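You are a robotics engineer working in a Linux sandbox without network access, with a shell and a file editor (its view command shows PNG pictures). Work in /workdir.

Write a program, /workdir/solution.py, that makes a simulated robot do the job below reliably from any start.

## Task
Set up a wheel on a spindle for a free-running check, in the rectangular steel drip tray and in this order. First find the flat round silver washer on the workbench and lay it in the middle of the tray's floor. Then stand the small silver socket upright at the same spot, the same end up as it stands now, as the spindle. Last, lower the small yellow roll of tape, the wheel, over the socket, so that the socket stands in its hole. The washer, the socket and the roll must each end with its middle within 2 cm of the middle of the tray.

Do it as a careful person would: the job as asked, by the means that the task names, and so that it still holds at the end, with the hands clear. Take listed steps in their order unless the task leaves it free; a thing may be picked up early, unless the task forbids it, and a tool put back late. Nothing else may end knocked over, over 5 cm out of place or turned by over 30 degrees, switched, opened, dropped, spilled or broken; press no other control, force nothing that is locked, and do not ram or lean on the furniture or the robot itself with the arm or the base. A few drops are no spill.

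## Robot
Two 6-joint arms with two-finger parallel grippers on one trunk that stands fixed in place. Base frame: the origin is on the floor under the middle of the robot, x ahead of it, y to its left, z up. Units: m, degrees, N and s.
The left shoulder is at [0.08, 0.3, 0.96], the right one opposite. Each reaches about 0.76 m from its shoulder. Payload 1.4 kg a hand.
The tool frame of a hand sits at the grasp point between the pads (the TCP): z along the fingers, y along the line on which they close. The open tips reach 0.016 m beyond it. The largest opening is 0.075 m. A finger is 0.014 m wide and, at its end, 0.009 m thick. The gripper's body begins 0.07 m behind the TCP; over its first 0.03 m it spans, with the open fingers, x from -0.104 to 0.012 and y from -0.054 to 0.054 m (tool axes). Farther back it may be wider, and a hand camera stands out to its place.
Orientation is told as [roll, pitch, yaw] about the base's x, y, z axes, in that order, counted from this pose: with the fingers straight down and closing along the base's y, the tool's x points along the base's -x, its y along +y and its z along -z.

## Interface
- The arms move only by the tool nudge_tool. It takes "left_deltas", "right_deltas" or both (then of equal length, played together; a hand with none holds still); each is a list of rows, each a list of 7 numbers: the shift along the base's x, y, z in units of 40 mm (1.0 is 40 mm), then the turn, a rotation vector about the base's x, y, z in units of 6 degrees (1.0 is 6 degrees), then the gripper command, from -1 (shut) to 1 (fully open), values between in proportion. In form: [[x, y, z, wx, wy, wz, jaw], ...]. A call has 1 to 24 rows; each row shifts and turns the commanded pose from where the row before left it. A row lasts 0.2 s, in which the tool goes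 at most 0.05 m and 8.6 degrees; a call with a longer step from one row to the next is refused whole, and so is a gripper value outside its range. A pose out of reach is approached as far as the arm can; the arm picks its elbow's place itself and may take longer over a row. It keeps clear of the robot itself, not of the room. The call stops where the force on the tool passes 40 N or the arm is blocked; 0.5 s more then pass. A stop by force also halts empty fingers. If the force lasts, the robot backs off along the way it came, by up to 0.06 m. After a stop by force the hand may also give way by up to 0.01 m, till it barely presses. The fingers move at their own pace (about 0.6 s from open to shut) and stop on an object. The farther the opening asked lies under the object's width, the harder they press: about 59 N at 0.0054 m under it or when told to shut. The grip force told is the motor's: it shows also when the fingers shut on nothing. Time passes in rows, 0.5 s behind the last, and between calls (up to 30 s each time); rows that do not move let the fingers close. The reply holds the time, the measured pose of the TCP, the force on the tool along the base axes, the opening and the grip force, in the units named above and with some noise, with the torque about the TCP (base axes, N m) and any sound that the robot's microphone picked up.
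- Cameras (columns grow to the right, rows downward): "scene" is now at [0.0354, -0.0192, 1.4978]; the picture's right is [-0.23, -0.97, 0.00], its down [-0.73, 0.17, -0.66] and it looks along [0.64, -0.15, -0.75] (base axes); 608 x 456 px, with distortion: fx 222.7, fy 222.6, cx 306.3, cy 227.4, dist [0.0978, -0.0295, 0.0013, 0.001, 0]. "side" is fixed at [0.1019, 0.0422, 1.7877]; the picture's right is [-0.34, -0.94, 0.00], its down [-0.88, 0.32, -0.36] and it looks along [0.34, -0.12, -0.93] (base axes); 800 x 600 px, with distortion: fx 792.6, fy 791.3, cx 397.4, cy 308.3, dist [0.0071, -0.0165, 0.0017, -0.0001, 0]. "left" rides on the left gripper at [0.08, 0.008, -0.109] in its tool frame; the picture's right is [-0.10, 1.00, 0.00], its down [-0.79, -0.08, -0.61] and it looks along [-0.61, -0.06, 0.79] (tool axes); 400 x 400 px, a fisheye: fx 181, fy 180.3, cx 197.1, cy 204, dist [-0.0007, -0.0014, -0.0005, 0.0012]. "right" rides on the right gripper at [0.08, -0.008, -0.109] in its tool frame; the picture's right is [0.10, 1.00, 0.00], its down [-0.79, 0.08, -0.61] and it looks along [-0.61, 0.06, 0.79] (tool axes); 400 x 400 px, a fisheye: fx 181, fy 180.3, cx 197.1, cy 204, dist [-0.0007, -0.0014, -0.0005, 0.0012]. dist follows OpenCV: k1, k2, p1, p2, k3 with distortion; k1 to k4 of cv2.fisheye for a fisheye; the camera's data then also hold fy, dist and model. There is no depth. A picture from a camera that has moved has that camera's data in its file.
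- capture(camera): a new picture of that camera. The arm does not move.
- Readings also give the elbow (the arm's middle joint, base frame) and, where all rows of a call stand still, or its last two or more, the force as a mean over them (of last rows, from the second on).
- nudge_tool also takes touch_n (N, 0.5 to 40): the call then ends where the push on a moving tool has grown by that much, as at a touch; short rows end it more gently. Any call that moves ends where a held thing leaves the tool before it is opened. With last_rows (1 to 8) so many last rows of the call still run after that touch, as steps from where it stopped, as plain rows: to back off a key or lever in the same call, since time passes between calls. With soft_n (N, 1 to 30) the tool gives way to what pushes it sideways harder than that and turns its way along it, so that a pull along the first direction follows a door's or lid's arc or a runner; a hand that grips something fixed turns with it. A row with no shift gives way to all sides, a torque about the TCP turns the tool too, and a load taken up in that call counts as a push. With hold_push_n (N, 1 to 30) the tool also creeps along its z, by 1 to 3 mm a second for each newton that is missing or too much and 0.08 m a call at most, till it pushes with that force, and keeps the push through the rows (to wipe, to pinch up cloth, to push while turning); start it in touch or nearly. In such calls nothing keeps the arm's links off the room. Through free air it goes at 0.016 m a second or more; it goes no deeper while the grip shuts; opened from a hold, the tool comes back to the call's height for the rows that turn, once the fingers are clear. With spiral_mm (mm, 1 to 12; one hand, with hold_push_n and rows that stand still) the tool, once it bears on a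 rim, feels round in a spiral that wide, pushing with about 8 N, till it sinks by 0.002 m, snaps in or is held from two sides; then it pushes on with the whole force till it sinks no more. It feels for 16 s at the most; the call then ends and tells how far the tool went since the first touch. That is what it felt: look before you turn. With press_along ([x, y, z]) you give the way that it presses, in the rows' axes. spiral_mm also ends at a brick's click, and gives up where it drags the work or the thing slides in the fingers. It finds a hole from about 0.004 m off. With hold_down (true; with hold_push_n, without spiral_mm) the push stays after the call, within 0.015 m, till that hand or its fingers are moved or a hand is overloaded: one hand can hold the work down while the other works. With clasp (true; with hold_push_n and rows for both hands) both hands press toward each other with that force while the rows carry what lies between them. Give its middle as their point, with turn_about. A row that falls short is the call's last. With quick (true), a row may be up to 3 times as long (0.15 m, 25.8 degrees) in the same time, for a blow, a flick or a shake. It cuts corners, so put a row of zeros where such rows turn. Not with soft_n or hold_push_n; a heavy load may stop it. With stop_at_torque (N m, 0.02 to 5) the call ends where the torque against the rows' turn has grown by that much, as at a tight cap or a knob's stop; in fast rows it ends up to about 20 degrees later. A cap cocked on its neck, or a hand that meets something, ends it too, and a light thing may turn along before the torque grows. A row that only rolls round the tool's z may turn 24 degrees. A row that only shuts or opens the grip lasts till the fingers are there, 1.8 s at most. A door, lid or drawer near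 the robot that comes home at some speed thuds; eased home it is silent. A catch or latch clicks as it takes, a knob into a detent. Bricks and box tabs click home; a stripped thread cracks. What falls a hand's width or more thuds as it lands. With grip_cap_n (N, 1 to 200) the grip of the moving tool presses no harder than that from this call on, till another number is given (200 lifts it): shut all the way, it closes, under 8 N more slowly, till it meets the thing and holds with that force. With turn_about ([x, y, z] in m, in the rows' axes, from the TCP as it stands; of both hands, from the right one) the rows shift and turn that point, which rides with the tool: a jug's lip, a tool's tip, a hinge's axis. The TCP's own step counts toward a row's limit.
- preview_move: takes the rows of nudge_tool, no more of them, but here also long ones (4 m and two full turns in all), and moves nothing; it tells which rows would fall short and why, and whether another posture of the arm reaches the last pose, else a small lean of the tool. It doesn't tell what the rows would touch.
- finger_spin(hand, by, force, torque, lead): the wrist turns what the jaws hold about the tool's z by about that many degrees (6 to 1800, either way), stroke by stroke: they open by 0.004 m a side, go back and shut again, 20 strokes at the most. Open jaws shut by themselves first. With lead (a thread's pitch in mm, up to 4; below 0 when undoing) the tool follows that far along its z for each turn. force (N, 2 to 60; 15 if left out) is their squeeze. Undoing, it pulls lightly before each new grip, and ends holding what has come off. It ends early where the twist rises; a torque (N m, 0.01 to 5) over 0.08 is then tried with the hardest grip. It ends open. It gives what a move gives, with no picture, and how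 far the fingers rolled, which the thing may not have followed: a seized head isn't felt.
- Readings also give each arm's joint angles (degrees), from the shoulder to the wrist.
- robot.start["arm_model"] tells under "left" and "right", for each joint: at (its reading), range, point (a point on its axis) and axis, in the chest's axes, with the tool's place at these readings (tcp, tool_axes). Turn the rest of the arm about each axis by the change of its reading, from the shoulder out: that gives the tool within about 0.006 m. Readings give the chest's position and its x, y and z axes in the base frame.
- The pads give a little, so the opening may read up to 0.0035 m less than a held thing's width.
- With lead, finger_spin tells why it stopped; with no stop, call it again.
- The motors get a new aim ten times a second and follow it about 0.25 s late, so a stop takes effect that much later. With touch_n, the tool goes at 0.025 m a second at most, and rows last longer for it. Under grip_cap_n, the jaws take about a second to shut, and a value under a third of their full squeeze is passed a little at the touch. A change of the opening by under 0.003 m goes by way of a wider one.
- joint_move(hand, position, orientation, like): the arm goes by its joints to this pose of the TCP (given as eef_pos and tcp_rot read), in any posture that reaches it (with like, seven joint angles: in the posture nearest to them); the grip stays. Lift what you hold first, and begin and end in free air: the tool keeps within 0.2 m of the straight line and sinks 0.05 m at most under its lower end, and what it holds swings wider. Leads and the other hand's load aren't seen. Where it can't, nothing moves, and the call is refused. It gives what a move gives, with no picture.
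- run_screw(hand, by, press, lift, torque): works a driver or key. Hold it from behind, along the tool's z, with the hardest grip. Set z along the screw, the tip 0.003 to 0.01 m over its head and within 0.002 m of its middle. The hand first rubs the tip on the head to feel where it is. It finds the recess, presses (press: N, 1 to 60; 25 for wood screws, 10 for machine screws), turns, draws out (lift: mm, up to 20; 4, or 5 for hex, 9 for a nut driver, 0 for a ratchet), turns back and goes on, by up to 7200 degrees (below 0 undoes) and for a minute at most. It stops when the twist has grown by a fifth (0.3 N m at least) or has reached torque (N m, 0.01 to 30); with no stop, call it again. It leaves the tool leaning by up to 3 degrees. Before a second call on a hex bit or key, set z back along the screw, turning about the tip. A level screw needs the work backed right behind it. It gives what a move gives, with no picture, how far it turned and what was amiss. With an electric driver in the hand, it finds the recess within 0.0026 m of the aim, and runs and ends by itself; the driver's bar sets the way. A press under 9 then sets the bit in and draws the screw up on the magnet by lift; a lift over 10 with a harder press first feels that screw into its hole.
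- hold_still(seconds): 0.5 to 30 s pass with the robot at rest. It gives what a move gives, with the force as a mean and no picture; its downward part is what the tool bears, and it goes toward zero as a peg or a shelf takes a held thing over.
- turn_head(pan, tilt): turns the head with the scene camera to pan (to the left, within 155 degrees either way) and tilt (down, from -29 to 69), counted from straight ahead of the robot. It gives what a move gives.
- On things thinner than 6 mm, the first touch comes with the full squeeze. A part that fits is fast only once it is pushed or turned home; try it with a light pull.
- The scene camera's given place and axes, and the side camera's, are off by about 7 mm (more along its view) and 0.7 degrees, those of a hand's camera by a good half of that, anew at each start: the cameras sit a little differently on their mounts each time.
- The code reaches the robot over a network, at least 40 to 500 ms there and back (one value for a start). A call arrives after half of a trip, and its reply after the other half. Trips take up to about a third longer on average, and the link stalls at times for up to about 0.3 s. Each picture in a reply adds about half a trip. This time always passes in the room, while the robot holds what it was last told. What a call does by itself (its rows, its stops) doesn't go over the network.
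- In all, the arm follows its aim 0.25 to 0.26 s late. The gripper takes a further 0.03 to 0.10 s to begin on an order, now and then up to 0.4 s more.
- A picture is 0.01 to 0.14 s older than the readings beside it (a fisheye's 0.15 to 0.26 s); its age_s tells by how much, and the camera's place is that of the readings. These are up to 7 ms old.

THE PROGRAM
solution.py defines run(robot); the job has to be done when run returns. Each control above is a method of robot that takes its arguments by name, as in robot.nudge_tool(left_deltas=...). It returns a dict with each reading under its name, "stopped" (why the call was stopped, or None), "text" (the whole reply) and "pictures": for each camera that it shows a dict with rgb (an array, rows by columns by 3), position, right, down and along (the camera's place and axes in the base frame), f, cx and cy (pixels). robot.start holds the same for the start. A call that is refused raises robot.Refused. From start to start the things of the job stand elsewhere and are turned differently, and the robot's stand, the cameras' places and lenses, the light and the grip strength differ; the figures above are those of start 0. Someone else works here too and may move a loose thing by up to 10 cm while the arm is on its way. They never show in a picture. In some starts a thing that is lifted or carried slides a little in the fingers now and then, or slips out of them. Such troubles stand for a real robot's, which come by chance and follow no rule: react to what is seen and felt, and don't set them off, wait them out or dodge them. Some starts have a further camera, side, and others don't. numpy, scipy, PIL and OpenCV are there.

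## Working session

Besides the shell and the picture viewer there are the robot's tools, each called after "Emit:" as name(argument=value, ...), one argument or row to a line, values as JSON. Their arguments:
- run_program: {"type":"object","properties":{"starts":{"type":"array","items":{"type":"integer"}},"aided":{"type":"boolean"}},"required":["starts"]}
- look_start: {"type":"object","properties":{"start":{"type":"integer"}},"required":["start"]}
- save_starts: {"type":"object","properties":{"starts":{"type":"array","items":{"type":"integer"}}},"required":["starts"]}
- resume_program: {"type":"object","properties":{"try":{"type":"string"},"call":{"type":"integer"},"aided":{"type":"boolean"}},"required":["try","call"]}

Start 0 reads:
time: 0.0
left_eef_pos: [0.3969, 0.3007, 0.8846]
left_tcp_rot: [-0.4, 0.0, 0.0]
left_contact_force: [0.5, 1.3, -0.4]
left_torque: [-0.02, -0.01, 0.03]
left_grip_width: 0.0748
left_gripper_force: 0.0
left_joint angles: [-0.3, 26.7, 0.0, 93.3, 60.0, 89.6, -0.3]
left_elbow: [0.2004, 0.3004, 1.1945]
right_eef_pos: [0.3059, -0.3, 0.8839]
right_tcp_rot: [-0.2, 0.0, 0.5]
right_contact_force: [-0.6, 0.7, 0.3]
right_torque: [-0.01, 0.0, -0.02]
right_grip_width: 0.0749
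right_gripper_force: 0.1
right_joint angles: [0.2, 8.0, 0.0, 118.3, 53.6, 90.2, -0.2]
right_elbow: [0.1193, -0.3001, 1.2207]
chest position: [0.0001, 0.0, 0.96]
chest axes: [[1.0, 0.0, 0.0], [0.0, 1.0, 0.0], [0.0, 0.0, 1.0]]
head pan, tilt: [-13.3, 48.7]
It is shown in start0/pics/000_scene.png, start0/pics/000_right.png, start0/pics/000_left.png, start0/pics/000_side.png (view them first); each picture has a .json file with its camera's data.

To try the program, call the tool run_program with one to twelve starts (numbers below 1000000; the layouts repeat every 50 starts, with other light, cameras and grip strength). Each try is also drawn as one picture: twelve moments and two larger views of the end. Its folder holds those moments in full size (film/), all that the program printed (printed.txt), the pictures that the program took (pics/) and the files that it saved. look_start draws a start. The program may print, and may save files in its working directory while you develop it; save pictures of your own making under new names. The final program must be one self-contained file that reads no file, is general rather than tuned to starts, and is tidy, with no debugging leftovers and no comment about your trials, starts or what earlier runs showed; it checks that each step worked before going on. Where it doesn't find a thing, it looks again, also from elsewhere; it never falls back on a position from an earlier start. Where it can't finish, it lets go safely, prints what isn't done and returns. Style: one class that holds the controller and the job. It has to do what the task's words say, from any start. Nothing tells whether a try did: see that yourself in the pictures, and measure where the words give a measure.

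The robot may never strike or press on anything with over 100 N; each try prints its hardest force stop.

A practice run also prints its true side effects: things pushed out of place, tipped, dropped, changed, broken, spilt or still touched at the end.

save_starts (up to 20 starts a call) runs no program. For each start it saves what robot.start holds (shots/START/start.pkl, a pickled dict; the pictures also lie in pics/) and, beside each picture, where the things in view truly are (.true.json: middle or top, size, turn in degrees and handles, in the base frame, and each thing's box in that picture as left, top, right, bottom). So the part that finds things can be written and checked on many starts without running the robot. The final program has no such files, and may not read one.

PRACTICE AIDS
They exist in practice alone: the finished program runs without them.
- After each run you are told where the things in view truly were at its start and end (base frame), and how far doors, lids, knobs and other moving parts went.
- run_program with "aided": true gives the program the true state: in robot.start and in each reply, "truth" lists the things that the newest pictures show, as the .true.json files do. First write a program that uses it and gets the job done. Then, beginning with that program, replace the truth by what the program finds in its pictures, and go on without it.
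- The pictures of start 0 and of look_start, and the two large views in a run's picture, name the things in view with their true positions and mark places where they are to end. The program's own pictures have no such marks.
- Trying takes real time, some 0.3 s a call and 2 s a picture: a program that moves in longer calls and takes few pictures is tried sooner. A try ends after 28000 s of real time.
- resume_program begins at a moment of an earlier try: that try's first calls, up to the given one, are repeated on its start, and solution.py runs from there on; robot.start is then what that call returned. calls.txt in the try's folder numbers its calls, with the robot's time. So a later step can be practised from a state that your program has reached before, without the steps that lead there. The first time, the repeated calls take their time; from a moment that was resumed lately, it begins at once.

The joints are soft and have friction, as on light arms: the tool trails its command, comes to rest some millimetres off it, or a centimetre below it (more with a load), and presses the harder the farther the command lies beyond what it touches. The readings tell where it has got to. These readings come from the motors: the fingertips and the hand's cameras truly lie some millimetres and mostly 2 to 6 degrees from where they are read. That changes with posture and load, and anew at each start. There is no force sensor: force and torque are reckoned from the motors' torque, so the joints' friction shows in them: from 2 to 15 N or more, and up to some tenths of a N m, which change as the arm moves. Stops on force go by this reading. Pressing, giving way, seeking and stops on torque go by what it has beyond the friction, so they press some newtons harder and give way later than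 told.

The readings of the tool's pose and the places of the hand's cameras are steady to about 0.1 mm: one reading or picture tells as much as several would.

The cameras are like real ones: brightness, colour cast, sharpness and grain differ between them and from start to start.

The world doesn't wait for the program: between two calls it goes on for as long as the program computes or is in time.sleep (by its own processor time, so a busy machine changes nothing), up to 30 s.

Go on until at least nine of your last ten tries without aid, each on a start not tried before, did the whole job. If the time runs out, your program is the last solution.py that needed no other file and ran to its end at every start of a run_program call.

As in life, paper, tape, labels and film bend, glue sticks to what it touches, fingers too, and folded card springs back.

```bash
cd /workdir; ls -laR . | head -50; for f in start0/pics/*.json; do echo $f; cat $f; echo; done; nproc; free -g; python3 -c "import sys, numpy, scipy, cv2; print(sys.version, numpy.__version__, scipy.__version__, cv2.__version__)"
```

```text
.:
total 16
drwxr-xr-x  4 agent agent 4096 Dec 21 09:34 .
drwxr-xr-x 22 root  root  4096 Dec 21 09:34 ..
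drwxr-xr-x  2 agent agent 4096 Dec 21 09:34 pics
drwxr-xr-x  3 agent agent 4096 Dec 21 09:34 start0

./pics:
total 8
drwxr-xr-x 2 agent agent 4096 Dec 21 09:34 .
drwxr-xr-x 4 agent agent 4096 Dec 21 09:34 ..

./start0:
total 12
drwxr-xr-x 3 agent agent 4096 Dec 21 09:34 .
drwxr-xr-x 4 agent agent 4096 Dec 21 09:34 ..
drwxr-xr-x 2 agent agent 4096 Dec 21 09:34 pics

./start0/pics:
total 1452
drwxr-xr-x 2 agent agent   4096 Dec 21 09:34 .
drwxr-xr-x 3 agent agent   4096 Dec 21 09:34 ..
-rw-r--r-- 1 agent agent    277 Jan  1  1970 000_left.json
-rw-r--r-- 1 agent agent 210469 Jan  1  1970 000_left.png
-rw-r--r-- 1 agent agent    274 Jan  1  1970 000_right.json
-rw-r--r-- 1 agent agent 210777 Jan  1  1970 000_right.png
-rw-r--r-- 1 agent agent    276 Jan  1  1970 000_scene.json
-rw-r--r-- 1 agent agent 420302 Jan  1  1970 000_scene.png
-rw-r--r-- 1 agent agent    278 Jan  1  1970 000_side.json
-rw-r--r-- 1 agent agent 613652 Jan  1  1970 000_side.png
start0/pics/000_left.json
{"position": [0.3165, 0.3096, 0.9942], "right": [0.0986, 0.9951, -0.0054], "down": [0.7857, -0.0745, 0.6141], "along": [0.6107, -0.0648, -0.7892], "f": 181.0, "cx": 197.1, "cy": 204.0, "fy": 180.3, "dist": [-0.0007, -0.0014, -0.0005, 0.0012], "model": "fisheye", "age_s": 0.24}
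start0/pics/000_right.json
{"position": [0.2257, -0.3078, 0.9935], "right": [-0.1048, 0.9945, -0.0032], "down": [0.7855, 0.0848, 0.6131], "along": [0.61, 0.0617, -0.79], "f": 181.0, "cx": 197.1, "cy": 204.0, "fy": 180.3, "dist": [-0.0007, -0.0014, -0.0005, 0.0012], "model": "fisheye", "age_s": 0.244}
start0/pics/000_scene.json
{"position": [0.0354, -0.0192, 1.4978], "right": [-0.2295, -0.9733, 0.0], "down": [-0.7309, 0.1724, -0.6603], "along": [0.6427, -0.1516, -0.751], "f": 222.7, "cx": 306.3, "cy": 227.4, "fy": 222.6, "dist": [0.0978, -0.0295, 0.0013, 0.001, 0], "model": "radial", "age_s": 0.089}
start0/pics/000_side.json
{"position": [0.1019, 0.0422, 1.7877], "right": [-0.3414, -0.9399, 0.0], "down": [-0.8773, 0.3187, -0.3589], "along": [0.3373, -0.1225, -0.9334], "f": 792.6, "cx": 397.4, "cy": 308.3, "fy": 791.3, "dist": [0.0071, -0.0165, 0.0017, -0.0001, 0], "model": "radial", "age_s": 0.081}
2
               total        used        free      shared  buff/cache   available
Mem:               3           0           3           0           0           3
Swap:              0           0           0
3.13.15 (main, Aug  5 2026, 12:25:43) [GCC 15.3.0] 2.3.5 1.16.1 4.12.0
```

View /workdir/start0/pics/000_scene.png

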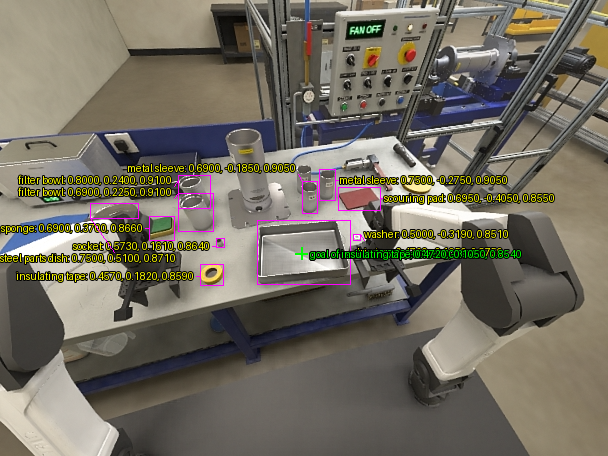

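View /workdir/start0/pics/000_right.png

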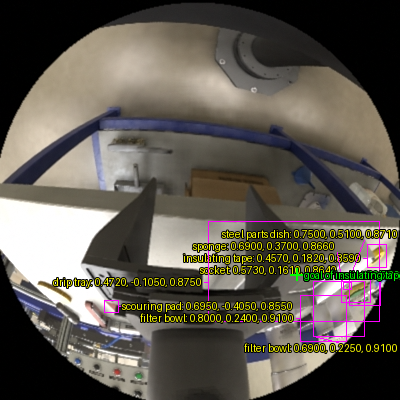

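View /workdir/start0/pics/000_left.png

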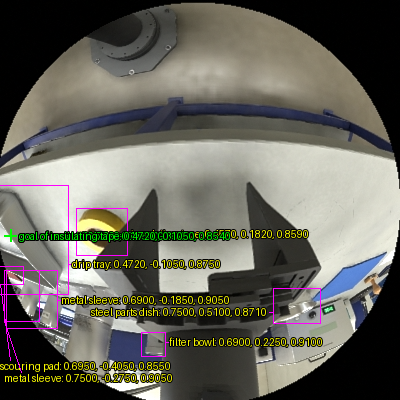

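View /workdir/start0/pics/000_side.png

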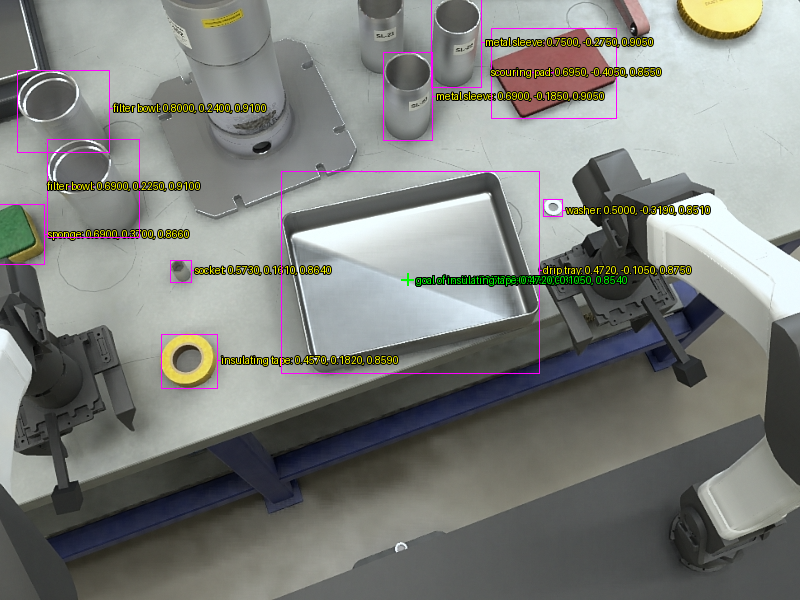

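Emit:
save_starts(
  starts=[0,1,2,3,4,5,6,7,8,9,10,11,12,13,14,15,16,17,18,19],
)

```text
shots/0: start.pkl, pics/000_scene.true.json, pics/000_right.true.json, pics/000_left.true.json, pics/000_side.true.json
shots/1: start.pkl, pics/000_scene.true.json, pics/000_right.true.json, pics/000_left.true.json, pics/000_side.true.json
shots/2: start.pkl, pics/000_scene.true.json, pics/000_right.true.json, pics/000_left.true.json, pics/000_side.true.json
shots/3: start.pkl, pics/000_scene.true.json, pics/000_right.true.json, pics/000_left.true.json, pics/000_side.true.json
shots/4: start.pkl, pics/000_scene.true.json, pics/000_right.true.json, pics/000_left.true.json, pics/000_side.true.json
shots/5: start.pkl, pics/000_scene.true.json, pics/000_right.true.json, pics/000_left.true.json, pics/000_side.true.json
shots/6: start.pkl, pics/000_scene.true.json, pics/000_right.true.json, pics/000_left.true.json, pics/000_side.true.json
shots/7: start.pkl, pics/000_scene.true.json, pics/000_right.true.json, pics/000_left.true.json, pics/000_side.true.json
shots/8: start.pkl, pics/000_scene.true.json, pics/000_right.true.json, pics/000_left.true.json, pics/000_side.true.json
shots/9: start.pkl, pics/000_scene.true.json, pics/000_right.true.json, pics/000_left.true.json, pics/000_side.true.json
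shots/10: start.pkl, pics/000_scene.true.json, pics/000_right.true.json, pics/000_left.true.json, pics/000_side.true.json
shots/11: start.pkl, pics/000_scene.true.json, pics/000_right.true.json, pics/000_left.true.json, pics/000_side.true.json
shots/12: start.pkl, pics/000_scene.true.json, pics/000_right.true.json, pics/000_left.true.json, pics/000_side.true.json
shots/13: start.pkl, pics/000_scene.true.json, pics/000_right.true.json, pics/000_left.true.json, pics/000_side.true.json
shots/14: start.pkl, pics/000_scene.true.json, pics/000_right.true.json, pics/000_left.true.json, pics/000_side.true.json
shots/15: start.pkl, pics/000_scene.true.json, pics/000_right.true.json, pics/000_left.true.json, pics/000_side.true.json
shots/16: start.pkl, pics/000_scene.true.json, pics/000_right.true.json, pics/000_left.true.json, pics/000_side.true.json
shots/17: start.pkl, pics/000_scene.true.json, pics/000_right.true.json, pics/000_left.true.json, pics/000_side.true.json
shots/18: start.pkl, pics/000_scene.true.json, pics/000_right.true.json, pics/000_left.true.json, pics/000_side.true.json
shots/19: start.pkl, pics/000_scene.true.json, pics/000_right.true.json, pics/000_left.true.json, pics/000_side.true.json
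```

```bash
cd /workdir; ls -R shots/0 shots/1; cat shots/0/pics/000_scene.true.json; echo; cat shots/0/pics/000_side.true.json; python3 -c "
import pickle
d=pickle.load(open('shots/0/start.pkl','rb'))
for k,v in d.items():
    if k=='pictures':
        for c,p in v.items():
            print(c,{a:(b if a!='rgb' else b.shape) for a,b in p.items()})
    else: print(k,repr(v))
"
```

```text
shots/0:
pics
start.pkl

shots/0/pics:
000_left.json
000_left.png
000_left.true.json
000_right.json
000_right.png
000_right.true.json
000_scene.json
000_scene.png
000_scene.true.json
000_side.json
000_side.png
000_side.true.json

shots/1:
pics
start.pkl

shots/1/pics:
000_left.json
000_left.png
000_left.true.json
000_right.json
000_right.png
000_right.true.json
000_scene.json
000_scene.png
000_scene.true.json
000_side.json
000_side.png
000_side.true.json
{"time_s": 0.0, "things": [{"name": "washer", "centre": [0.5, -0.319, 0.851], "size": [0.024, 0.024, 0.003], "yaw": 8.0, "tilt": 0, "foot_top_z": [0.85, 0.853], "box": [353, 234, 360, 240]}, {"name": "drip tray", "top": [0.472, -0.105, 0.854], "size": [0.274, 0.194], "yaw": 83.0}, {"name": "socket", "centre": [0.573, 0.161, 0.864], "size": [0.019, 0.018, 0.028], "yaw": 10.0, "tilt": 0, "foot_top_z": [0.85, 0.878], "box": [216, 238, 224, 247]}, {"name": "insulating tape", "centre": [0.457, 0.182, 0.859], "size": [0.062, 0.062, 0.019], "yaw": -55.0, "tilt": 0, "foot_top_z": [0.85, 0.869], "box": [200, 264, 223, 285]}, {"name": "drip tray", "centre": [0.472, -0.105, 0.875], "size": [0.28, 0.2, 0.05], "yaw": 83.0, "tilt": 0, "foot_top_z": [0.85, 0.9], "box": [257, 220, 350, 284]}, {"name": "sponge", "centre": [0.69, 0.37, 0.866], "corners": [[0.726, 0.33, 0.853], [0.713, 0.419, 0.853], [0.654, 0.41, 0.867], [0.667, 0.321, 0.879]], "top_z":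 0.882, "box": [149, 216, 174, 240]}, {"name": "filter bowl", "centre": [0.69, 0.225, 0.91], "size": [0.074, 0.072, 0.12], "yaw": -90.0, "tilt": 0, "foot_top_z": [0.85, 0.97], "box": [178, 193, 213, 231]}, {"name": "metal sleeve", "centre": [0.69, -0.185, 0.905], "size": [0.06, 0.058, 0.11], "yaw": -78.0, "tilt": 0, "foot_top_z": [0.85, 0.96], "box": [302, 181, 317, 213]}, {"name": "scouring pad", "centre": [0.695, -0.405, 0.855], "corners": [[0.748, -0.475, 0.856], [0.738, -0.329, 0.856], [0.642, -0.335, 0.854], [0.652, -0.481, 0.855]], "top_z": 0.859, "box": [338, 187, 380, 210]}, {"name": "filter bowl", "centre": [0.8, 0.24, 0.91], "size": [0.074, 0.072, 0.12], "yaw": -90.0, "tilt": 0, "foot_top_z": [0.85, 0.97], "box": [178, 175, 210, 208]}, {"name": "steel parts dish", "centre": [0.75, 0.51, 0.871], "size": [0.15, 0.146, 0.042], "yaw": -90.0, "tilt": 0, "foot_top_z": [0.85, 0.892], "box": [90, 203, 138, 218]}, {"name": "metal sleeve", "centre": [0.75, -0.275, 0.905], "size": [0.06, 0.058, 0.11], "yaw": -88.0, "tilt": 0, "foot_top_z": [0.85, 0.96], "box": [319, 169, 335, 200]}]}
{"time_s": 0.0, "things": [{"name": "washer", "centre": [0.5, -0.319, 0.851], "size": [0.024, 0.024, 0.003], "yaw": 8.0, "tilt": 0, "foot_top_z": [0.85, 0.853], "box": [543, 199, 562, 216]}, {"name": "drip tray", "top": [0.472, -0.105, 0.854], "size": [0.274, 0.194], "yaw": 83.0}, {"name": "socket", "centre": [0.573, 0.161, 0.864], "size": [0.019, 0.018, 0.028], "yaw": 10.0, "tilt": 0, "foot_top_z": [0.85, 0.878], "box": [170, 260, 191, 282]}, {"name": "insulating tape", "centre": [0.457, 0.182, 0.859], "size": [0.062, 0.062, 0.019], "yaw": -55.0, "tilt": 0, "foot_top_z": [0.85, 0.869], "box": [161, 334, 217, 388]}, {"name": "drip tray", "centre": [0.472, -0.105, 0.875], "size": [0.28, 0.2, 0.05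], "yaw": 83.0, "tilt": 0, "foot_top_z": [0.85, 0.9], "box": [281, 171, 539, 373]}, {"name": "sponge", "centre": [0.69, 0.37, 0.866], "corners": [[0.726, 0.33, 0.853], [0.713, 0.419, 0.853], [0.654, 0.41, 0.867], [0.667, 0.321, 0.879]], "top_z": 0.882, "box": [-16, 204, 44, 264]}, {"name": "filter bowl", "centre": [0.69, 0.225, 0.91], "size": [0.074, 0.072, 0.12], "yaw": -90.0, "tilt": 0, "foot_top_z": [0.85, 0.97], "box": [47, 139, 139, 237]}, {"name": "metal sleeve", "centre": [0.69, -0.185, 0.905], "size": [0.06, 0.058, 0.11], "yaw": -78.0, "tilt": 0, "foot_top_z": [0.85, 0.96], "box": [383, 52, 432, 140]}, {"name": "scouring pad", "centre": [0.695, -0.405, 0.855], "corners": [[0.748, -0.475, 0.856], [0.738, -0.329, 0.856], [0.642, -0.335, 0.854], [0.652, -0.481, 0.855]], "top_z": 0.859, "box": [491, 28, 616, 118]}, {"name": "filter bowl", "centre": [0.8, 0.24, 0.91], "size": [0.074, 0.072, 0.12], "yaw": -90.0, "tilt": 0, "foot_top_z": [0.85, 0.97], "box": [17, 70, 109, 152]}, {"name": "steel parts dish", "centre": [0.75, 0.51, 0.871], "size": [0.15, 0.146, 0.042], "yaw": -90.0, "tilt": 0, "foot_top_z": [0.85, 0.892]}, {"name": "metal sleeve", "centre": [0.75, -0.275, 0.905], "size": [0.06, 0.058, 0.11], "yaw": -88.0, "tilt": 0, "foot_top_z": [0.85, 0.96], "box": [431, -1, 481, 87]}]}stopped None
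text 'time: 0.0\nleft_eef_pos: [0.3969, 0.3007, 0.8846]\nleft_tcp_rot: [-0.4, 0.0, 0.0]\nleft_contact_force: [0.5, 1.3, -0.4]\nleft_torque: [-0.02, -0.01, 0.03]\nleft_grip_width: 0.0748\nleft_gripper_force: 0.0\nleft_joint angles: [-0.3, 26.7, 0.0, 93.3, 60.0, 89.6, -0.3]\nleft_elbow: [0.2004, 0.3004, 1.1945]\nright_eef_pos: [0.3059, -0.3, 0.8839]\nright_tcp_rot: [-0.2, 0.0, 0.5]\nright_contact_force: [-0.6, 0.7, 0.3]\nright_torque: [-0.01, 0.0, -0.02]\nright_grip_width: 0.0749\nright_gripper_force: 0.1\nright_joint angles: [0.2, 8.0, 0.0, 118.3, 53.6, 90.2, -0.2]\nright_elbow: [0.1193, -0.3001, 1.2207]\nchest position: [0.0001, 0.0, 0.96]\nchest axes: [[1.0, 0.0, 0.0], [0.0, 1.0, 0.0], [0.0, 0.0, 1.0]]\nhead pan, tilt: [-13.3, 48.7]'
time 0.0
left_eef_pos [0.3969, 0.3007, 0.8846]
left_tcp_rot [-0.4, 0.0, 0.0]
left_contact_force [0.5, 1.3, -0.4]
left_torque [-0.02, -0.01, 0.03]
left_grip_width 0.0748
left_gripper_force 0.0
left_joint angles [-0.3, 26.7, 0.0, 93.3, 60.0, 89.6, -0.3]
left_elbow [0.2004, 0.3004, 1.1945]
right_eef_pos [0.3059, -0.3, 0.8839]
right_tcp_rot [-0.2, 0.0, 0.5]
right_contact_force [-0.6, 0.7, 0.3]
right_torque [-0.01, 0.0, -0.02]
right_grip_width 0.0749
right_gripper_force 0.1
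right_joint angles [0.2, 8.0, 0.0, 118.3, 53.6, 90.2, -0.2]
right_elbow [0.1193, -0.3001, 1.2207]
chest position [0.0001, 0.0, 0.96]
chest axes [[1.0, 0.0, 0.0], [0.0, 1.0, 0.0], [0.0, 0.0, 1.0]]
head pan, tilt [-13.3, 48.7]
scene {'position': array([ 0.0354, -0.0192,  1.4978]), 'right': array([-0.2295, -0.9733,  0.    ]), 'down': array([-0.7309,  0.1724, -0.6603]), 'along': array([ 0.6427, -0.1516, -0.751 ]), 'f': 222.7, 'cx': 306.3, 'cy': 227.4, 'fy': 222.6, 'dist': array([ 0.0978, -0.0295,  0.0013,  0.001 ,  0.    ]), 'model': 'radial', 'age_s': 0.089, 'rgb': (456, 608, 3)}
right {'position': array([ 0.2257, -0.3078,  0.9935]), 'right': array([-0.1048,  0.9945, -0.0032]), 'down': array([0.7855, 0.0848, 0.6131]), 'along': array([ 0.61  ,  0.0617, -0.79  ]), 'f': 181.0, 'cx': 197.1, 'cy': 204.0, 'fy': 180.3, 'dist': array([-0.0007, -0.0014, -0.0005,  0.0012]), 'model': 'fisheye', 'age_s': 0.244, 'rgb': (400, 400, 3)}
left {'position': array([0.3165, 0.3096, 0.9942]), 'right': array([ 0.0986,  0.9951, -0.0054]), 'down': array([ 0.7857, -0.0745,  0.6141]), 'along': array([ 0.6107, -0.0648, -0.7892]), 'f': 181.0, 'cx': 197.1, 'cy': 204.0, 'fy': 180.3, 'dist': array([-0.0007, -0.0014, -0.0005,  0.0012]), 'model': 'fisheye', 'age_s': 0.24, 'rgb': (400, 400, 3)}
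side {'position': array([0.1019, 0.0422, 1.7877]), 'right': array([-0.3414, -0.9399,  0.    ]), 'down': array([-0.8773,  0.3187, -0.3589]), 'along': array([ 0.3373, -0.1225, -0.9334]), 'f': 792.6, 'cx': 397.4, 'cy': 308.3, 'fy': 791.3, 'dist': array([ 0.0071, -0.0165,  0.0017, -0.0001,  0.    ]), 'model': 'radial', 'age_s': 0.081, 'rgb': (600, 800, 3)}
arm_model {'left': {'at': [-0.29, 26.72, 0.0, 93.28, 59.99, 89.61, -0.32], 'range': [[-148.0, 173.0], [-88.0, 118.0], [0.0, 0.0], [2.0, 175.0], [-88.0, 88.0], [2.0, 178.0], [-118.0, 118.0]], 'point': [[0.06, 0.3, -0.0409], [0.08, 0.3001, 0.0], [0.08, 0.3001, 0.0], [0.1987, 0.3007, 0.2358], [0.4409, 0.3019, 0.1652], [0.4804, 0.3022, 0.0913], [0.4409, 0.3017, 0.0559]], 'axis': [[0.0, 0.0, -1.0], [-0.0051, 1.0, 0.0], [0.0, 0.0, 0.0], [-0.0051, 1.0, 0.0], [-0.0051, 1.0, 0.0], [1.0, 0.0051, 0.0002], [-0.0002, 0.0069, 1.0]], 'slides': [False, False, False, False, False, False, False], 'tcp': [0.3969, 0.3008, -0.0751], 'tool_axes': [[-1.0, 0.0004, -0.0002], [0.0004, 1.0, -0.0069], [0.0002, -0.0069, -1.0]]}, 'right': {'at': [0.23, 8.04, 0.0, 118.34, 53.59, 90.24, -0.23], 'range': [[-148.0, 173.0], [-88.0, 118.0], [0.0, 0.0], [2.0, 175.0], [-88.0, 88.0], [2.0, 178.0], [-118.0, 118.0]], 'point': [[0.06, -0.3, -0.0409], [0.08, -0.2999, 0.0], [0.08, -0.2999, 0.0], [0.1169, -0.2997, 0.2614], [0.3498, -0.2988, 0.1644], [0.3893, -0.2987, 0.0904], [0.3498, -0.299, 0.0551]], 'axis': [[0.0, 0.0, 1.0], [-0.004, 1.0, 0.0], [0.0, 0.0, 0.0], [-0.004, 1.0, 0.0], [-0.004, 1.0, 0.0], [-1.0, -0.004, -0.0004], [0.0004, -0.0041, -1.0]], 'slides': [False, False, False, False, False, False, False], 'tcp': [0.3059, -0.2999, -0.076], 'tool_axes': [[-1.0, -0.0081, -0.0004], [-0.0081, 1.0, -0.0041], [0.0004, -0.0041, -1.0]]}}
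```

Emit:
save_starts(
  starts=[20,21,22,23,24,25,26,27,28,29,30,31,32,33,34,35,36,37,38,39],
)

```text
shots/20: start.pkl, pics/000_scene.true.json, pics/000_right.true.json, pics/000_left.true.json, pics/000_side.true.json
shots/21: start.pkl, pics/000_scene.true.json, pics/000_right.true.json, pics/000_left.true.json, pics/000_side.true.json
shots/22: start.pkl, pics/000_scene.true.json, pics/000_right.true.json, pics/000_left.true.json, pics/000_side.true.json
shots/23: start.pkl, pics/000_scene.true.json, pics/000_right.true.json, pics/000_left.true.json, pics/000_side.true.json
shots/24: start.pkl, pics/000_scene.true.json, pics/000_right.true.json, pics/000_left.true.json, pics/000_side.true.json
shots/25: start.pkl, pics/000_scene.true.json, pics/000_right.true.json, pics/000_left.true.json, pics/000_side.true.json
shots/26: start.pkl, pics/000_scene.true.json, pics/000_right.true.json, pics/000_left.true.json, pics/000_side.true.json
shots/27: start.pkl, pics/000_scene.true.json, pics/000_right.true.json, pics/000_left.true.json, pics/000_side.true.json
shots/28: start.pkl, pics/000_scene.true.json, pics/000_right.true.json, pics/000_left.true.json, pics/000_side.true.json
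shots/29: start.pkl, pics/000_scene.true.json, pics/000_right.true.json, pics/000_left.true.json, pics/000_side.true.json
shots/30: start.pkl, pics/000_scene.true.json, pics/000_right.true.json, pics/000_left.true.json, pics/000_side.true.json
shots/31: start.pkl, pics/000_scene.true.json, pics/000_right.true.json, pics/000_left.true.json, pics/000_side.true.json
shots/32: start.pkl, pics/000_scene.true.json, pics/000_right.true.json, pics/000_left.true.json, pics/000_side.true.json
shots/33: start.pkl, pics/000_scene.true.json, pics/000_right.true.json, pics/000_left.true.json, pics/000_side.true.json
shots/34: start.pkl, pics/000_scene.true.json, pics/000_right.true.json, pics/000_left.true.json, pics/000_side.true.json
shots/35: start.pkl, pics/000_scene.true.json, pics/000_right.true.json, pics/000_left.true.json, pics/000_side.true.json
shots/36: start.pkl, pics/000_scene.true.json, pics/000_right.true.json, pics/000_left.true.json, pics/000_side.true.json
shots/37: start.pkl, pics/000_scene.true.json, pics/000_right.true.json, pics/000_left.true.json, pics/000_side.true.json
shots/38: start.pkl, pics/000_scene.true.json, pics/000_right.true.json, pics/000_left.true.json, pics/000_side.true.json
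shots/39: start.pkl, pics/000_scene.true.json, pics/000_right.true.json, pics/000_left.true.json, pics/000_side.true.json
```

```bash
cd /workdir; cat > summ.py <<'E'
import pickle, json, glob, os
for s in sorted(int(x) for x in os.listdir('shots')):
    d=pickle.load(open(f'shots/{s}/start.pkl','rb'))
    T={}
    for f in glob.glob(f'shots/{s}/pics/*.true.json'):
        for t in json.load(open(f))['things']:
            if 'centre' in t: T.setdefault((t['name'],tuple(t['centre'])),t)
    o=''
    for n in ['washer','socket','insulating tape','drip tray']:
        for k,t in T.items():
            if k[0]==n: o+=f" {n[:4]} {t['centre']} {t['size']}"+(f" y{t['yaw']}" if n=='drip tray' else '')
    print(s,list(d['pictures']),d['head pan, tilt'],d['left_eef_pos'],d['right_eef_pos'],d['chest position'],d['pictures']['scene']['f'])
    print('   ',o)
    print('   ',sorted(set(k[0] for k in T)-{'washer','socket','insulating tape','drip tray'}))
E
python3 summ.py
```

```text
0 ['scene', 'right', 'left', 'side'] [-13.3, 48.7] [0.3969, 0.3007, 0.8846] [0.3059, -0.3, 0.8839] [0.0001, 0.0, 0.96] 222.7
     wash [0.5, -0.319, 0.851] [0.024, 0.024, 0.003] sock [0.573, 0.161, 0.864] [0.019, 0.018, 0.028] insu [0.457, 0.182, 0.859] [0.062, 0.062, 0.019] drip [0.472, -0.105, 0.875] [0.28, 0.2, 0.05] y83.0
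    ['filter bowl', 'metal sleeve', 'scouring pad', 'sponge', 'steel parts dish']
1 ['scene', 'right', 'left', 'side'] [-7.1, 47.0] [0.3993, 0.3001, 0.8846] [0.2901, -0.5696, 0.8862] [0.0001, 0.0002, 0.96] 255.2
     wash [0.395, -0.43, 0.851] [0.024, 0.024, 0.003] sock [0.484, 0.182, 0.864] [0.019, 0.018, 0.028] insu [0.552, 0.095, 0.859] [0.062, 0.062, 0.019]
    ['dust cap', 'filter bowl', 'nut', 'scouring pad', 'sponge', 'steel parts dish']
2 ['scene', 'right', 'left', 'side'] [9.7, 59.5] [0.3972, 0.3004, 0.885] [0.399, -0.3002, 0.8845] [0.0001, -0.0002, 0.96] 232.6
     wash [0.6, -0.287, 0.851] [0.024, 0.024, 0.003] sock [0.574, 0.247, 0.864] [0.019, 0.018, 0.028] insu [0.464, 0.253, 0.859] [0.062, 0.062, 0.019] drip [0.501, -0.073, 0.875] [0.28, 0.2, 0.05] y87.0
    ['dust cap', 'filter bowl', 'filter housing', 'metal sleeve', 'scouring pad', 'sponge']
3 ['scene', 'right', 'left', 'side'] [2.1, 46.0] [0.3975, 0.299, 0.8847] [0.3354, -0.5272, 0.8862] [-0.0001, 0.0001, 0.96] 264.0
     wash [0.577, -0.336, 0.851] [0.024, 0.024, 0.003] sock [0.503, 0.172, 0.864] [0.019, 0.018, 0.028] insu [0.443, 0.251, 0.859] [0.062, 0.062, 0.019] drip [0.523, -0.051, 0.875] [0.28, 0.2, 0.05] y84.0
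    ['dust cap', 'filter bowl', 'filter housing', 'sponge']
4 ['scene', 'right', 'left', 'side'] [1.5, 56.3] [0.3981, 0.2997, 0.8863] [0.3032, -0.3004, 0.885] [-0.0001, 0.0001, 0.9599] 254.2
     wash [0.51, -0.314, 0.851] [0.024, 0.024, 0.003] sock [0.599, 0.285, 0.864] [0.019, 0.018, 0.028] insu [0.452, 0.258, 0.859] [0.062, 0.062, 0.019] drip [0.506, -0.12, 0.875] [0.28, 0.2, 0.05] y90.0
    ['filter bowl', 'filter housing', 'metal sleeve', 'scouring pad', 'sponge']
5 ['scene', 'right', 'left', 'side'] [-13.8, 50.8] [0.3976, 0.3004, 0.8849] [0.2921, -0.568, 0.8861] [-0.0, 0.0, 0.9599] 278.3
     wash [0.38, -0.388, 0.851] [0.024, 0.024, 0.003] sock [0.525, 0.116, 0.864] [0.019, 0.018, 0.028] insu [0.42, 0.202, 0.859] [0.062, 0.062, 0.019] drip [0.469, -0.197, 0.875] [0.28, 0.2, 0.05] y91.0
    ['dust cap', 'filter bowl', 'filter housing', 'sponge', 'steel parts dish']
6 ['scene', 'right', 'left', 'side'] [-2.5, 62.2] [0.3964, 0.3008, 0.885] [0.3066, -0.2983, 0.8844] [-0.0, 0.0002, 0.9602] 290.5
     wash [0.582, -0.318, 0.851] [0.024, 0.024, 0.003] sock [0.616, 0.225, 0.864] [0.019, 0.018, 0.028] insu [0.484, 0.185, 0.859] [0.062, 0.062, 0.019] drip [0.528, -0.125, 0.875] [0.28, 0.2, 0.05] y100.0
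    ['filter bowl', 'scouring pad', 'sponge']
7 ['scene', 'right', 'left', 'side'] [-0.3, 54.2] [0.3972, 0.2977, 0.885] [0.3986, -0.2974, 0.8843] [0.0, 0.0, 0.96] 254.7
     wash [0.377, -0.21, 0.851] [0.024, 0.024, 0.003] sock [0.609, 0.345, 0.864] [0.019, 0.018, 0.028] insu [0.498, 0.245, 0.859] [0.062, 0.062, 0.019] drip [0.516, 0.028, 0.875] [0.28, 0.2, 0.05] y-90.0
    ['dust cap', 'filter bowl', 'filter housing', 'metal sleeve', 'scouring pad', 'sponge']
8 ['scene', 'right', 'left', 'side'] [4.7, 38.9] [0.3957, 0.3007, 0.8868] [0.3978, -0.3036, 0.8845] [0.0, 0.0001, 0.9599] 269.3
     wash [0.565, -0.204, 0.851] [0.024, 0.024, 0.003] sock [0.748, 0.291, 0.864] [0.019, 0.018, 0.028] insu [0.554, 0.27, 0.859] [0.062, 0.062, 0.019] drip [0.594, 0.043, 0.875] [0.28, 0.2, 0.05] y-97.0
    []
9 ['scene', 'right', 'left', 'side'] [6.3, 61.0] [0.3983, 0.2981, 0.8852] [0.3261, -0.5375, 0.8866] [-0.0001, 0.0001, 0.96] 268.0
     wash [0.508, -0.281, 0.851] [0.024, 0.024, 0.003] sock [0.524, 0.143, 0.864] [0.019, 0.018, 0.028] insu [0.416, 0.152, 0.859] [0.062, 0.062, 0.019] drip [0.49, -0.05, 0.875] [0.28, 0.2, 0.05] y-90.0
    ['dust cap', 'filter bowl', 'filter housing', 'scouring pad', 'sponge']
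10 ['scene', 'right', 'left', 'side'] [-11.4, 60.0] [0.398, 0.3007, 0.8852] [0.3499, -0.5098, 0.8858] [-0.0002, -0.0, 0.9599] 242.1
     wash [0.533, -0.33, 0.851] [0.024, 0.024, 0.003] sock [0.449, 0.269, 0.864] [0.019, 0.018, 0.028] insu [0.527, 0.246, 0.859] [0.062, 0.062, 0.019] drip [0.473, -0.013, 0.875] [0.28, 0.2, 0.05] y-68.0
    ['dust cap', 'filter bowl', 'filter housing', 'nut', 'scouring pad', 'sponge']
11 ['scene', 'right', 'left', 'side'] [-6.0, 62.3] [0.3056, 0.3005, 0.8851] [0.3478, -0.5131, 0.8868] [0.0002, -0.0, 0.9599] 292.1
     wash [0.414, -0.282, 0.851] [0.024, 0.024, 0.003] sock [0.578, 0.218, 0.864] [0.019, 0.018, 0.028] insu [0.425, 0.287, 0.859] [0.062, 0.062, 0.019] drip [0.48, -0.068, 0.875] [0.28, 0.2, 0.05] y81.0
    ['dust cap', 'filter bowl', 'scouring pad', 'sponge']
12 ['scene', 'right', 'left', 'side'] [-2.1, 51.5] [0.3947, 0.299, 0.8866] [0.3978, -0.2998, 0.8844] [-0.0001, -0.0001, 0.9601] 280.4
     wash [0.504, -0.236, 0.851] [0.024, 0.024, 0.003] sock [0.601, 0.212, 0.864] [0.019, 0.018, 0.028] insu [0.518, 0.187, 0.859] [0.062, 0.062, 0.019] drip [0.486, -0.06, 0.875] [0.28, 0.2, 0.05] y78.0
    ['dust cap', 'filter bowl', 'filter housing', 'metal sleeve', 'scouring pad', 'sponge']
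13 ['scene', 'right', 'left', 'side'] [4.1, 61.0] [0.3996, 0.2962, 0.8847] [0.3535, -0.5058, 0.8868] [-0.0, -0.0, 0.96] 277.1
     wash [0.512, -0.271, 0.851] [0.024, 0.024, 0.003] sock [0.559, 0.27, 0.864] [0.019, 0.018, 0.028] insu [0.491, 0.291, 0.859] [0.062, 0.062, 0.019] drip [0.468, -0.069, 0.875] [0.28, 0.2, 0.05] y91.0
    ['dust cap', 'filter bowl', 'filter housing', 'scouring pad', 'sponge', 'steel parts dish']
14 ['scene', 'right', 'left', 'side'] [-8.2, 48.5] [0.3976, 0.3002, 0.887] [0.3302, -0.5349, 0.8919] [-0.0001, -0.0001, 0.9599] 276.2
     wash [0.496, -0.346, 0.851] [0.024, 0.024, 0.003] sock [0.546, 0.228, 0.864] [0.019, 0.018, 0.028] insu [0.466, 0.191, 0.859] [0.062, 0.062, 0.019] drip [0.424, -0.105, 0.875] [0.28, 0.2, 0.05] y92.0
    ['dust cap', 'filter bowl', 'filter housing', 'nut', 'scouring pad', 'sponge', 'steel parts dish']
15 ['scene', 'right', 'left', 'side'] [-4.3, 56.0] [0.3978, 0.3031, 0.8859] [0.3205, -0.5442, 0.8875] [-0.0, 0.0001, 0.9601] 259.1
     wash [0.444, -0.385, 0.851] [0.024, 0.024, 0.003] sock [0.494, 0.28, 0.864] [0.019, 0.018, 0.028] insu [0.501, 0.122, 0.859] [0.062, 0.062, 0.019] drip [0.425, -0.095, 0.875] [0.28, 0.2, 0.05] y178.0
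    ['dust cap', 'filter bowl', 'filter housing', 'scouring pad', 'sponge', 'steel parts dish', 'tare key']
16 ['scene', 'right', 'left', 'side'] [5.3, 58.9] [0.3968, 0.303, 0.8857] [0.3939, -0.3031, 0.8843] [-0.0, 0.0, 0.9599] 269.6
     wash [0.464, -0.249, 0.851] [0.024, 0.024, 0.003] sock [0.532, 0.318, 0.864] [0.019, 0.018, 0.028] insu [0.443, 0.231, 0.859] [0.062, 0.062, 0.019] drip [0.481, -0.019, 0.875] [0.28, 0.2, 0.05] y78.0
    ['dust cap', 'filter bowl', 'filter housing', 'metal sleeve', 'scouring pad', 'sponge']
17 ['scene', 'right', 'left', 'side'] [-6.1, 55.7] [0.3932, 0.2997, 0.89] [0.3992, -0.3029, 0.8845] [-0.0, -0.0002, 0.9602] 232.0
     wash [0.435, -0.325, 0.851] [0.024, 0.024, 0.003] sock [0.638, 0.332, 0.864] [0.019, 0.018, 0.028] insu [0.574, 0.335, 0.859] [0.062, 0.062, 0.019] drip [0.521, -0.048, 0.875] [0.28, 0.2, 0.05] y-101.0
    ['dust cap', 'filter bowl', 'filter housing', 'metal sleeve', 'scouring pad', 'sponge']
18 ['scene', 'right', 'left', 'side'] [8.0, 54.1] [0.3959, 0.3024, 0.8883] [0.3562, -0.5019, 0.8867] [-0.0, 0.0, 0.96] 242.4
     wash [0.538, -0.339, 0.851] [0.024, 0.024, 0.003] sock [0.635, 0.341, 0.864] [0.019, 0.018, 0.028] insu [0.515, 0.253, 0.859] [0.062, 0.062, 0.019] drip [0.549, 0.02, 0.875] [0.28, 0.2, 0.05] y-91.0
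    ['dust cap', 'filter bowl', 'filter housing', 'sponge']
19 ['scene', 'right', 'left', 'side'] [3.0, 65.7] [0.3979, 0.2968, 0.8843] [0.3963, -0.3002, 0.8841] [0.0001, -0.0001, 0.9599] 228.8
     wash [0.454, -0.307, 0.851] [0.024, 0.024, 0.003] sock [0.525, 0.231, 0.864] [0.019, 0.018, 0.028] insu [0.363, 0.233, 0.859] [0.062, 0.062, 0.019] drip [0.436, -0.038, 0.875] [0.28, 0.2, 0.05] y-97.0
    ['belt sander', 'dust cap', 'filter bowl', 'filter housing', 'metal sleeve', 'scouring pad', 'sponge', 'steel parts dish']
20 ['scene', 'right', 'left', 'side'] [-4.0, 56.5] [0.3053, 0.3005, 0.8841] [0.3172, -0.5466, 0.8865] [-0.0, -0.0002, 0.9601] 226.6
     wash [0.418, -0.4, 0.851] [0.024, 0.024, 0.003] sock [0.503, 0.18, 0.864] [0.019, 0.018, 0.028] insu [0.431, 0.252, 0.859] [0.062, 0.062, 0.019] drip [0.49, -0.129, 0.875] [0.28, 0.2, 0.05] y-83.0
    ['dust cap', 'filter bowl', 'scouring pad', 'sponge']
21 ['scene', 'right', 'left', 'side'] [-11.2, 52.3] [0.3963, 0.3007, 0.8865] [0.3988, -0.3007, 0.886] [-0.0002, 0.0001, 0.96] 290.0
     wash [0.438, -0.33, 0.851] [0.024, 0.024, 0.003] sock [0.611, 0.23, 0.864] [0.019, 0.018, 0.028] insu [0.495, 0.122, 0.859] [0.062, 0.062, 0.019] drip [0.47, -0.134, 0.875] [0.28, 0.2, 0.05] y3.0
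    ['filter bowl', 'filter housing', 'metal sleeve', 'scouring pad', 'sponge', 'steel parts dish']
22 ['scene', 'right', 'left', 'side'] [7.4, 60.3] [0.3986, 0.3, 0.8845] [0.3973, -0.3002, 0.8827] [-0.0002, -0.0, 0.9599] 228.3
     wash [0.478, -0.243, 0.851] [0.024, 0.024, 0.003] sock [0.508, 0.155, 0.864] [0.019, 0.018, 0.028] insu [0.576, 0.153, 0.859] [0.062, 0.062, 0.019] drip [0.464, -0.049, 0.875] [0.28, 0.2, 0.05] y-95.0
    ['dust cap', 'filter bowl', 'filter housing', 'metal sleeve', 'scouring pad', 'sponge']
23 ['scene', 'right', 'left', 'side'] [2.3, 48.0] [0.3938, 0.2999, 0.8887] [0.3053, -0.2996, 0.8842] [0.0001, 0.0001, 0.9602] 300.9
     wash [0.647, -0.294, 0.851] [0.024, 0.024, 0.003] sock [0.552, 0.017, 0.864] [0.019, 0.018, 0.028] insu [0.451, 0.287, 0.859] [0.062, 0.062, 0.019] drip [0.498, -0.204, 0.875] [0.28, 0.2, 0.05] y-91.0
    ['filter bowl', 'scouring pad', 'sponge']
24 ['scene', 'right', 'left', 'side'] [1.8, 41.2] [0.3968, 0.3032, 0.8851] [0.3061, -0.3026, 0.8842] [-0.0, -0.0, 0.96] 279.5
     wash [0.616, -0.372, 0.851] [0.024, 0.024, 0.003] sock [0.713, 0.274, 0.864] [0.019, 0.018, 0.028] insu [0.499, 0.294, 0.859] [0.062, 0.062, 0.019] drip [0.536, -0.119, 0.875] [0.28, 0.2, 0.05] y-90.0
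    ['filter bowl', 'sponge']
25 ['scene', 'right', 'left', 'side'] [11.6, 57.9] [0.3064, 0.2995, 0.8851] [0.3978, -0.2997, 0.8845] [-0.0001, -0.0, 0.9601] 239.1
     wash [0.427, -0.25, 0.851] [0.024, 0.024, 0.003] sock [0.514, 0.276, 0.864] [0.019, 0.018, 0.028] insu [0.425, 0.252, 0.859] [0.062, 0.062, 0.019] drip [0.457, -0.012, 0.875] [0.28, 0.2, 0.05] y80.0
    ['dust cap', 'filter bowl', 'metal sleeve', 'scouring pad', 'sponge']
26 ['scene', 'right', 'left', 'side'] [4.4, 61.8] [0.3978, 0.2982, 0.8868] [0.3975, -0.2989, 0.8857] [0.0001, -0.0, 0.9599] 276.6
     wash [0.656, -0.312, 0.851] [0.024, 0.024, 0.003] sock [0.572, 0.229, 0.864] [0.019, 0.018, 0.028] insu [0.506, 0.116, 0.859] [0.062, 0.062, 0.019] drip [0.514, -0.094, 0.875] [0.28, 0.2, 0.05] y-89.0
    ['filter bowl', 'metal sleeve', 'scouring pad', 'sponge']
27 ['scene', 'right', 'left', 'side'] [7.2, 44.7] [0.3942, 0.3, 0.8896] [0.397, -0.3005, 0.8842] [0.0002, 0.0001, 0.9601] 235.2
     wash [0.433, -0.338, 0.851] [0.024, 0.024, 0.003] sock [0.529, 0.19, 0.864] [0.019, 0.018, 0.028] insu [0.544, 0.312, 0.859] [0.062, 0.062, 0.019] drip [0.498, -0.014, 0.875] [0.28, 0.2, 0.05] y79.0
    ['filter bowl', 'metal sleeve', 'scouring pad', 'sponge']
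28 ['scene', 'right', 'left', 'side'] [14.3, 60.0] [0.3973, 0.3027, 0.8855] [0.3972, -0.3025, 0.8843] [0.0, -0.0, 0.9602] 243.3
     wash [0.594, -0.278, 0.851] [0.024, 0.024, 0.003] sock [0.544, 0.294, 0.864] [0.019, 0.018, 0.028] insu [0.445, 0.243, 0.859] [0.062, 0.062, 0.019] drip [0.475, 0.0, 0.875] [0.28, 0.2, 0.05] y-73.0
    ['dust cap', 'filter bowl', 'filter housing', 'metal sleeve', 'scouring pad', 'sponge']
29 ['scene', 'right', 'left', 'side'] [-2.7, 41.8] [0.3973, 0.301, 0.8851] [0.3986, -0.298, 0.8843] [0.0, -0.0001, 0.9599] 239.6
     wash [0.647, -0.333, 0.851] [0.024, 0.024, 0.003] sock [0.58, 0.273, 0.864] [0.019, 0.018, 0.028] insu [0.472, 0.295, 0.859] [0.062, 0.062, 0.019] drip [0.521, -0.068, 0.875] [0.28, 0.2, 0.05] y-70.0
    ['filter bowl', 'metal sleeve', 'scouring pad', 'sponge']
30 ['scene', 'right', 'left', 'side'] [9.8, 47.9] [0.3994, 0.2968, 0.8874] [0.314, -0.5501, 0.888] [-0.0, 0.0001, 0.96] 222.4
     wash [0.661, -0.37, 0.851] [0.024, 0.024, 0.003] sock [0.645, 0.068, 0.864] [0.019, 0.018, 0.028] insu [0.585, 0.244, 0.859] [0.062, 0.062, 0.019] drip [0.54, -0.1, 0.875] [0.28, 0.2, 0.05] y-90.0
    ['filter bowl', 'sponge']
31 ['scene', 'right', 'left', 'side'] [-2.8, 63.2] [0.3965, 0.2999, 0.8849] [0.2997, -0.5627, 0.8866] [0.0001, -0.0001, 0.96] 226.4
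     wash [0.451, -0.331, 0.851] [0.024, 0.024, 0.003] sock [0.63, 0.123, 0.864] [0.019, 0.018, 0.028] insu [0.523, 0.101, 0.859] [0.062, 0.062, 0.019]
    ['filter bowl', 'sponge']
32 ['scene', 'right', 'left', 'side'] [2.6, 44.7] [0.3992, 0.2999, 0.8857] [0.3273, -0.538, 0.8872] [0.0001, -0.0001, 0.96] 279.3
     wash [0.605, -0.334, 0.851] [0.024, 0.024, 0.003] sock [0.599, 0.2, 0.864] [0.019, 0.018, 0.028] insu [0.444, 0.167, 0.859] [0.062, 0.062, 0.019] drip [0.47, -0.059, 0.875] [0.28, 0.2, 0.05] y96.0
    ['dust cap', 'filter bowl', 'filter housing', 'nut', 'scouring pad', 'sponge']
33 ['scene', 'right', 'left', 'side'] [10.1, 41.8] [0.3953, 0.3027, 0.8897] [0.3987, -0.3026, 0.8848] [0.0, -0.0, 0.9599] 242.8
     wash [0.443, -0.232, 0.851] [0.024, 0.024, 0.003] sock [0.621, 0.316, 0.864] [0.019, 0.018, 0.028] insu [0.548, 0.246, 0.859] [0.062, 0.062, 0.019] drip [0.536, -0.01, 0.875] [0.28, 0.2, 0.05] y90.0
    ['filter bowl', 'metal sleeve', 'scouring pad', 'sponge']
34 ['scene', 'right', 'left', 'side'] [-1.6, 56.6] [0.3072, 0.3002, 0.8851] [0.3079, -0.2997, 0.8844] [-0.0002, -0.0, 0.96] 276.8
     wash [0.531, -0.299, 0.851] [0.024, 0.024, 0.003] sock [0.603, 0.213, 0.864] [0.019, 0.018, 0.028] insu [0.393, 0.248, 0.859] [0.062, 0.062, 0.019] drip [0.454, -0.095, 0.875] [0.28, 0.2, 0.05] y103.0
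    ['filter bowl', 'metal sleeve', 'scouring pad', 'sponge']
35 ['scene', 'right', 'left', 'side'] [6.8, 53.4] [0.3064, 0.3008, 0.8847] [0.3379, -0.5241, 0.8859] [-0.0001, -0.0001, 0.9599] 242.9
     wash [0.517, -0.3, 0.851] [0.024, 0.024, 0.003] sock [0.541, 0.174, 0.864] [0.019, 0.018, 0.028] insu [0.424, 0.257, 0.859] [0.062, 0.062, 0.019] drip [0.473, -0.054, 0.875] [0.28, 0.2, 0.05] y98.0
    ['dust cap', 'filter bowl', 'sponge']
36 ['scene', 'right', 'left', 'side'] [8.0, 46.1] [0.3993, 0.3006, 0.8865] [0.3995, -0.3029, 0.8846] [0.0, 0.0001, 0.96] 302.0
     wash [0.443, -0.255, 0.851] [0.024, 0.024, 0.003] sock [0.538, 0.304, 0.864] [0.019, 0.018, 0.028] insu [0.44, 0.191, 0.859] [0.062, 0.062, 0.019] drip [0.524, -0.038, 0.875] [0.28, 0.2, 0.05] y109.0
    ['dust cap', 'filter bowl', 'filter housing', 'metal sleeve', 'scouring pad', 'sponge']
37 ['scene', 'right', 'left', 'side'] [-13.5, 52.1] [0.3972, 0.3023, 0.8859] [0.2985, -0.5651, 0.8907] [-0.0001, -0.0, 0.9599] 279.0
     wash [0.473, -0.393, 0.851] [0.024, 0.024, 0.003] sock [0.509, 0.15, 0.864] [0.019, 0.018, 0.028] insu [0.572, 0.11, 0.859] [0.062, 0.062, 0.019] drip [0.473, -0.145, 0.875] [0.28, 0.2, 0.05] y-97.0
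    ['dust cap', 'filter bowl', 'filter housing', 'nut', 'scouring pad', 'sponge', 'steel parts dish']
38 ['scene', 'right', 'left', 'side'] [-1.8, 65.0] [0.3072, 0.301, 0.8849] [0.3062, -0.3014, 0.8841] [0.0, 0.0001, 0.96] 230.8
     wash [0.591, -0.398, 0.851] [0.024, 0.024, 0.003] sock [0.425, 0.148, 0.864] [0.019, 0.018, 0.028] insu [0.43, 0.255, 0.859] [0.062, 0.062, 0.019] drip [0.475, -0.129, 0.875] [0.28, 0.2, 0.05] y-78.0
    ['filter bowl', 'metal sleeve', 'scouring pad', 'sponge']
39 ['scene', 'right', 'left', 'side'] [2.6, 45.4] [0.3999, 0.299, 0.8854] [0.3417, -0.5204, 0.8863] [-0.0001, -0.0001, 0.96] 301.8
     wash [0.443, -0.295, 0.851] [0.024, 0.024, 0.003] sock [0.649, 0.195, 0.864] [0.019, 0.018, 0.028] insu [0.503, 0.239, 0.859] [0.062, 0.062, 0.019] drip [0.538, -0.023, 0.875] [0.28, 0.2, 0.05] y104.0
    ['dust cap', 'filter bowl', 'filter housing', 'sponge']
```

```bash
cd /workdir; mkdir -p v; cat > mont.py <<'E'
import pickle, sys, numpy as np, cv2
cam=sys.argv[1]; ss=[int(x) for x in sys.argv[3:]]
ims=[]
for s in ss:
    d=pickle.load(open(f'shots/{s}/start.pkl','rb'))
    im=d['pictures'][cam]['rgb'].copy()
    cv2.putText(im,str(s),(5,25),0,0.9,(255,0,0),2)
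    ims.append(im)
n=3 if cam!='side' else 2
while len(ims)%n: ims.append(ims[0]*0)
m=np.vstack([np.hstack(ims[i:i+n]) for i in range(0,len(ims),n)])
cv2.imwrite(sys.argv[2],m[...,::-1])
E
python3 mont.py scene v/m1.png 1 2 3 5 8 10 14 15 19; python3 mont.py side v/m2.png 1 10 14 15;  python3 mont.py scene v/m3.png 21 23 24 30 31 32 36 37 38
```

```text
(no output)
```

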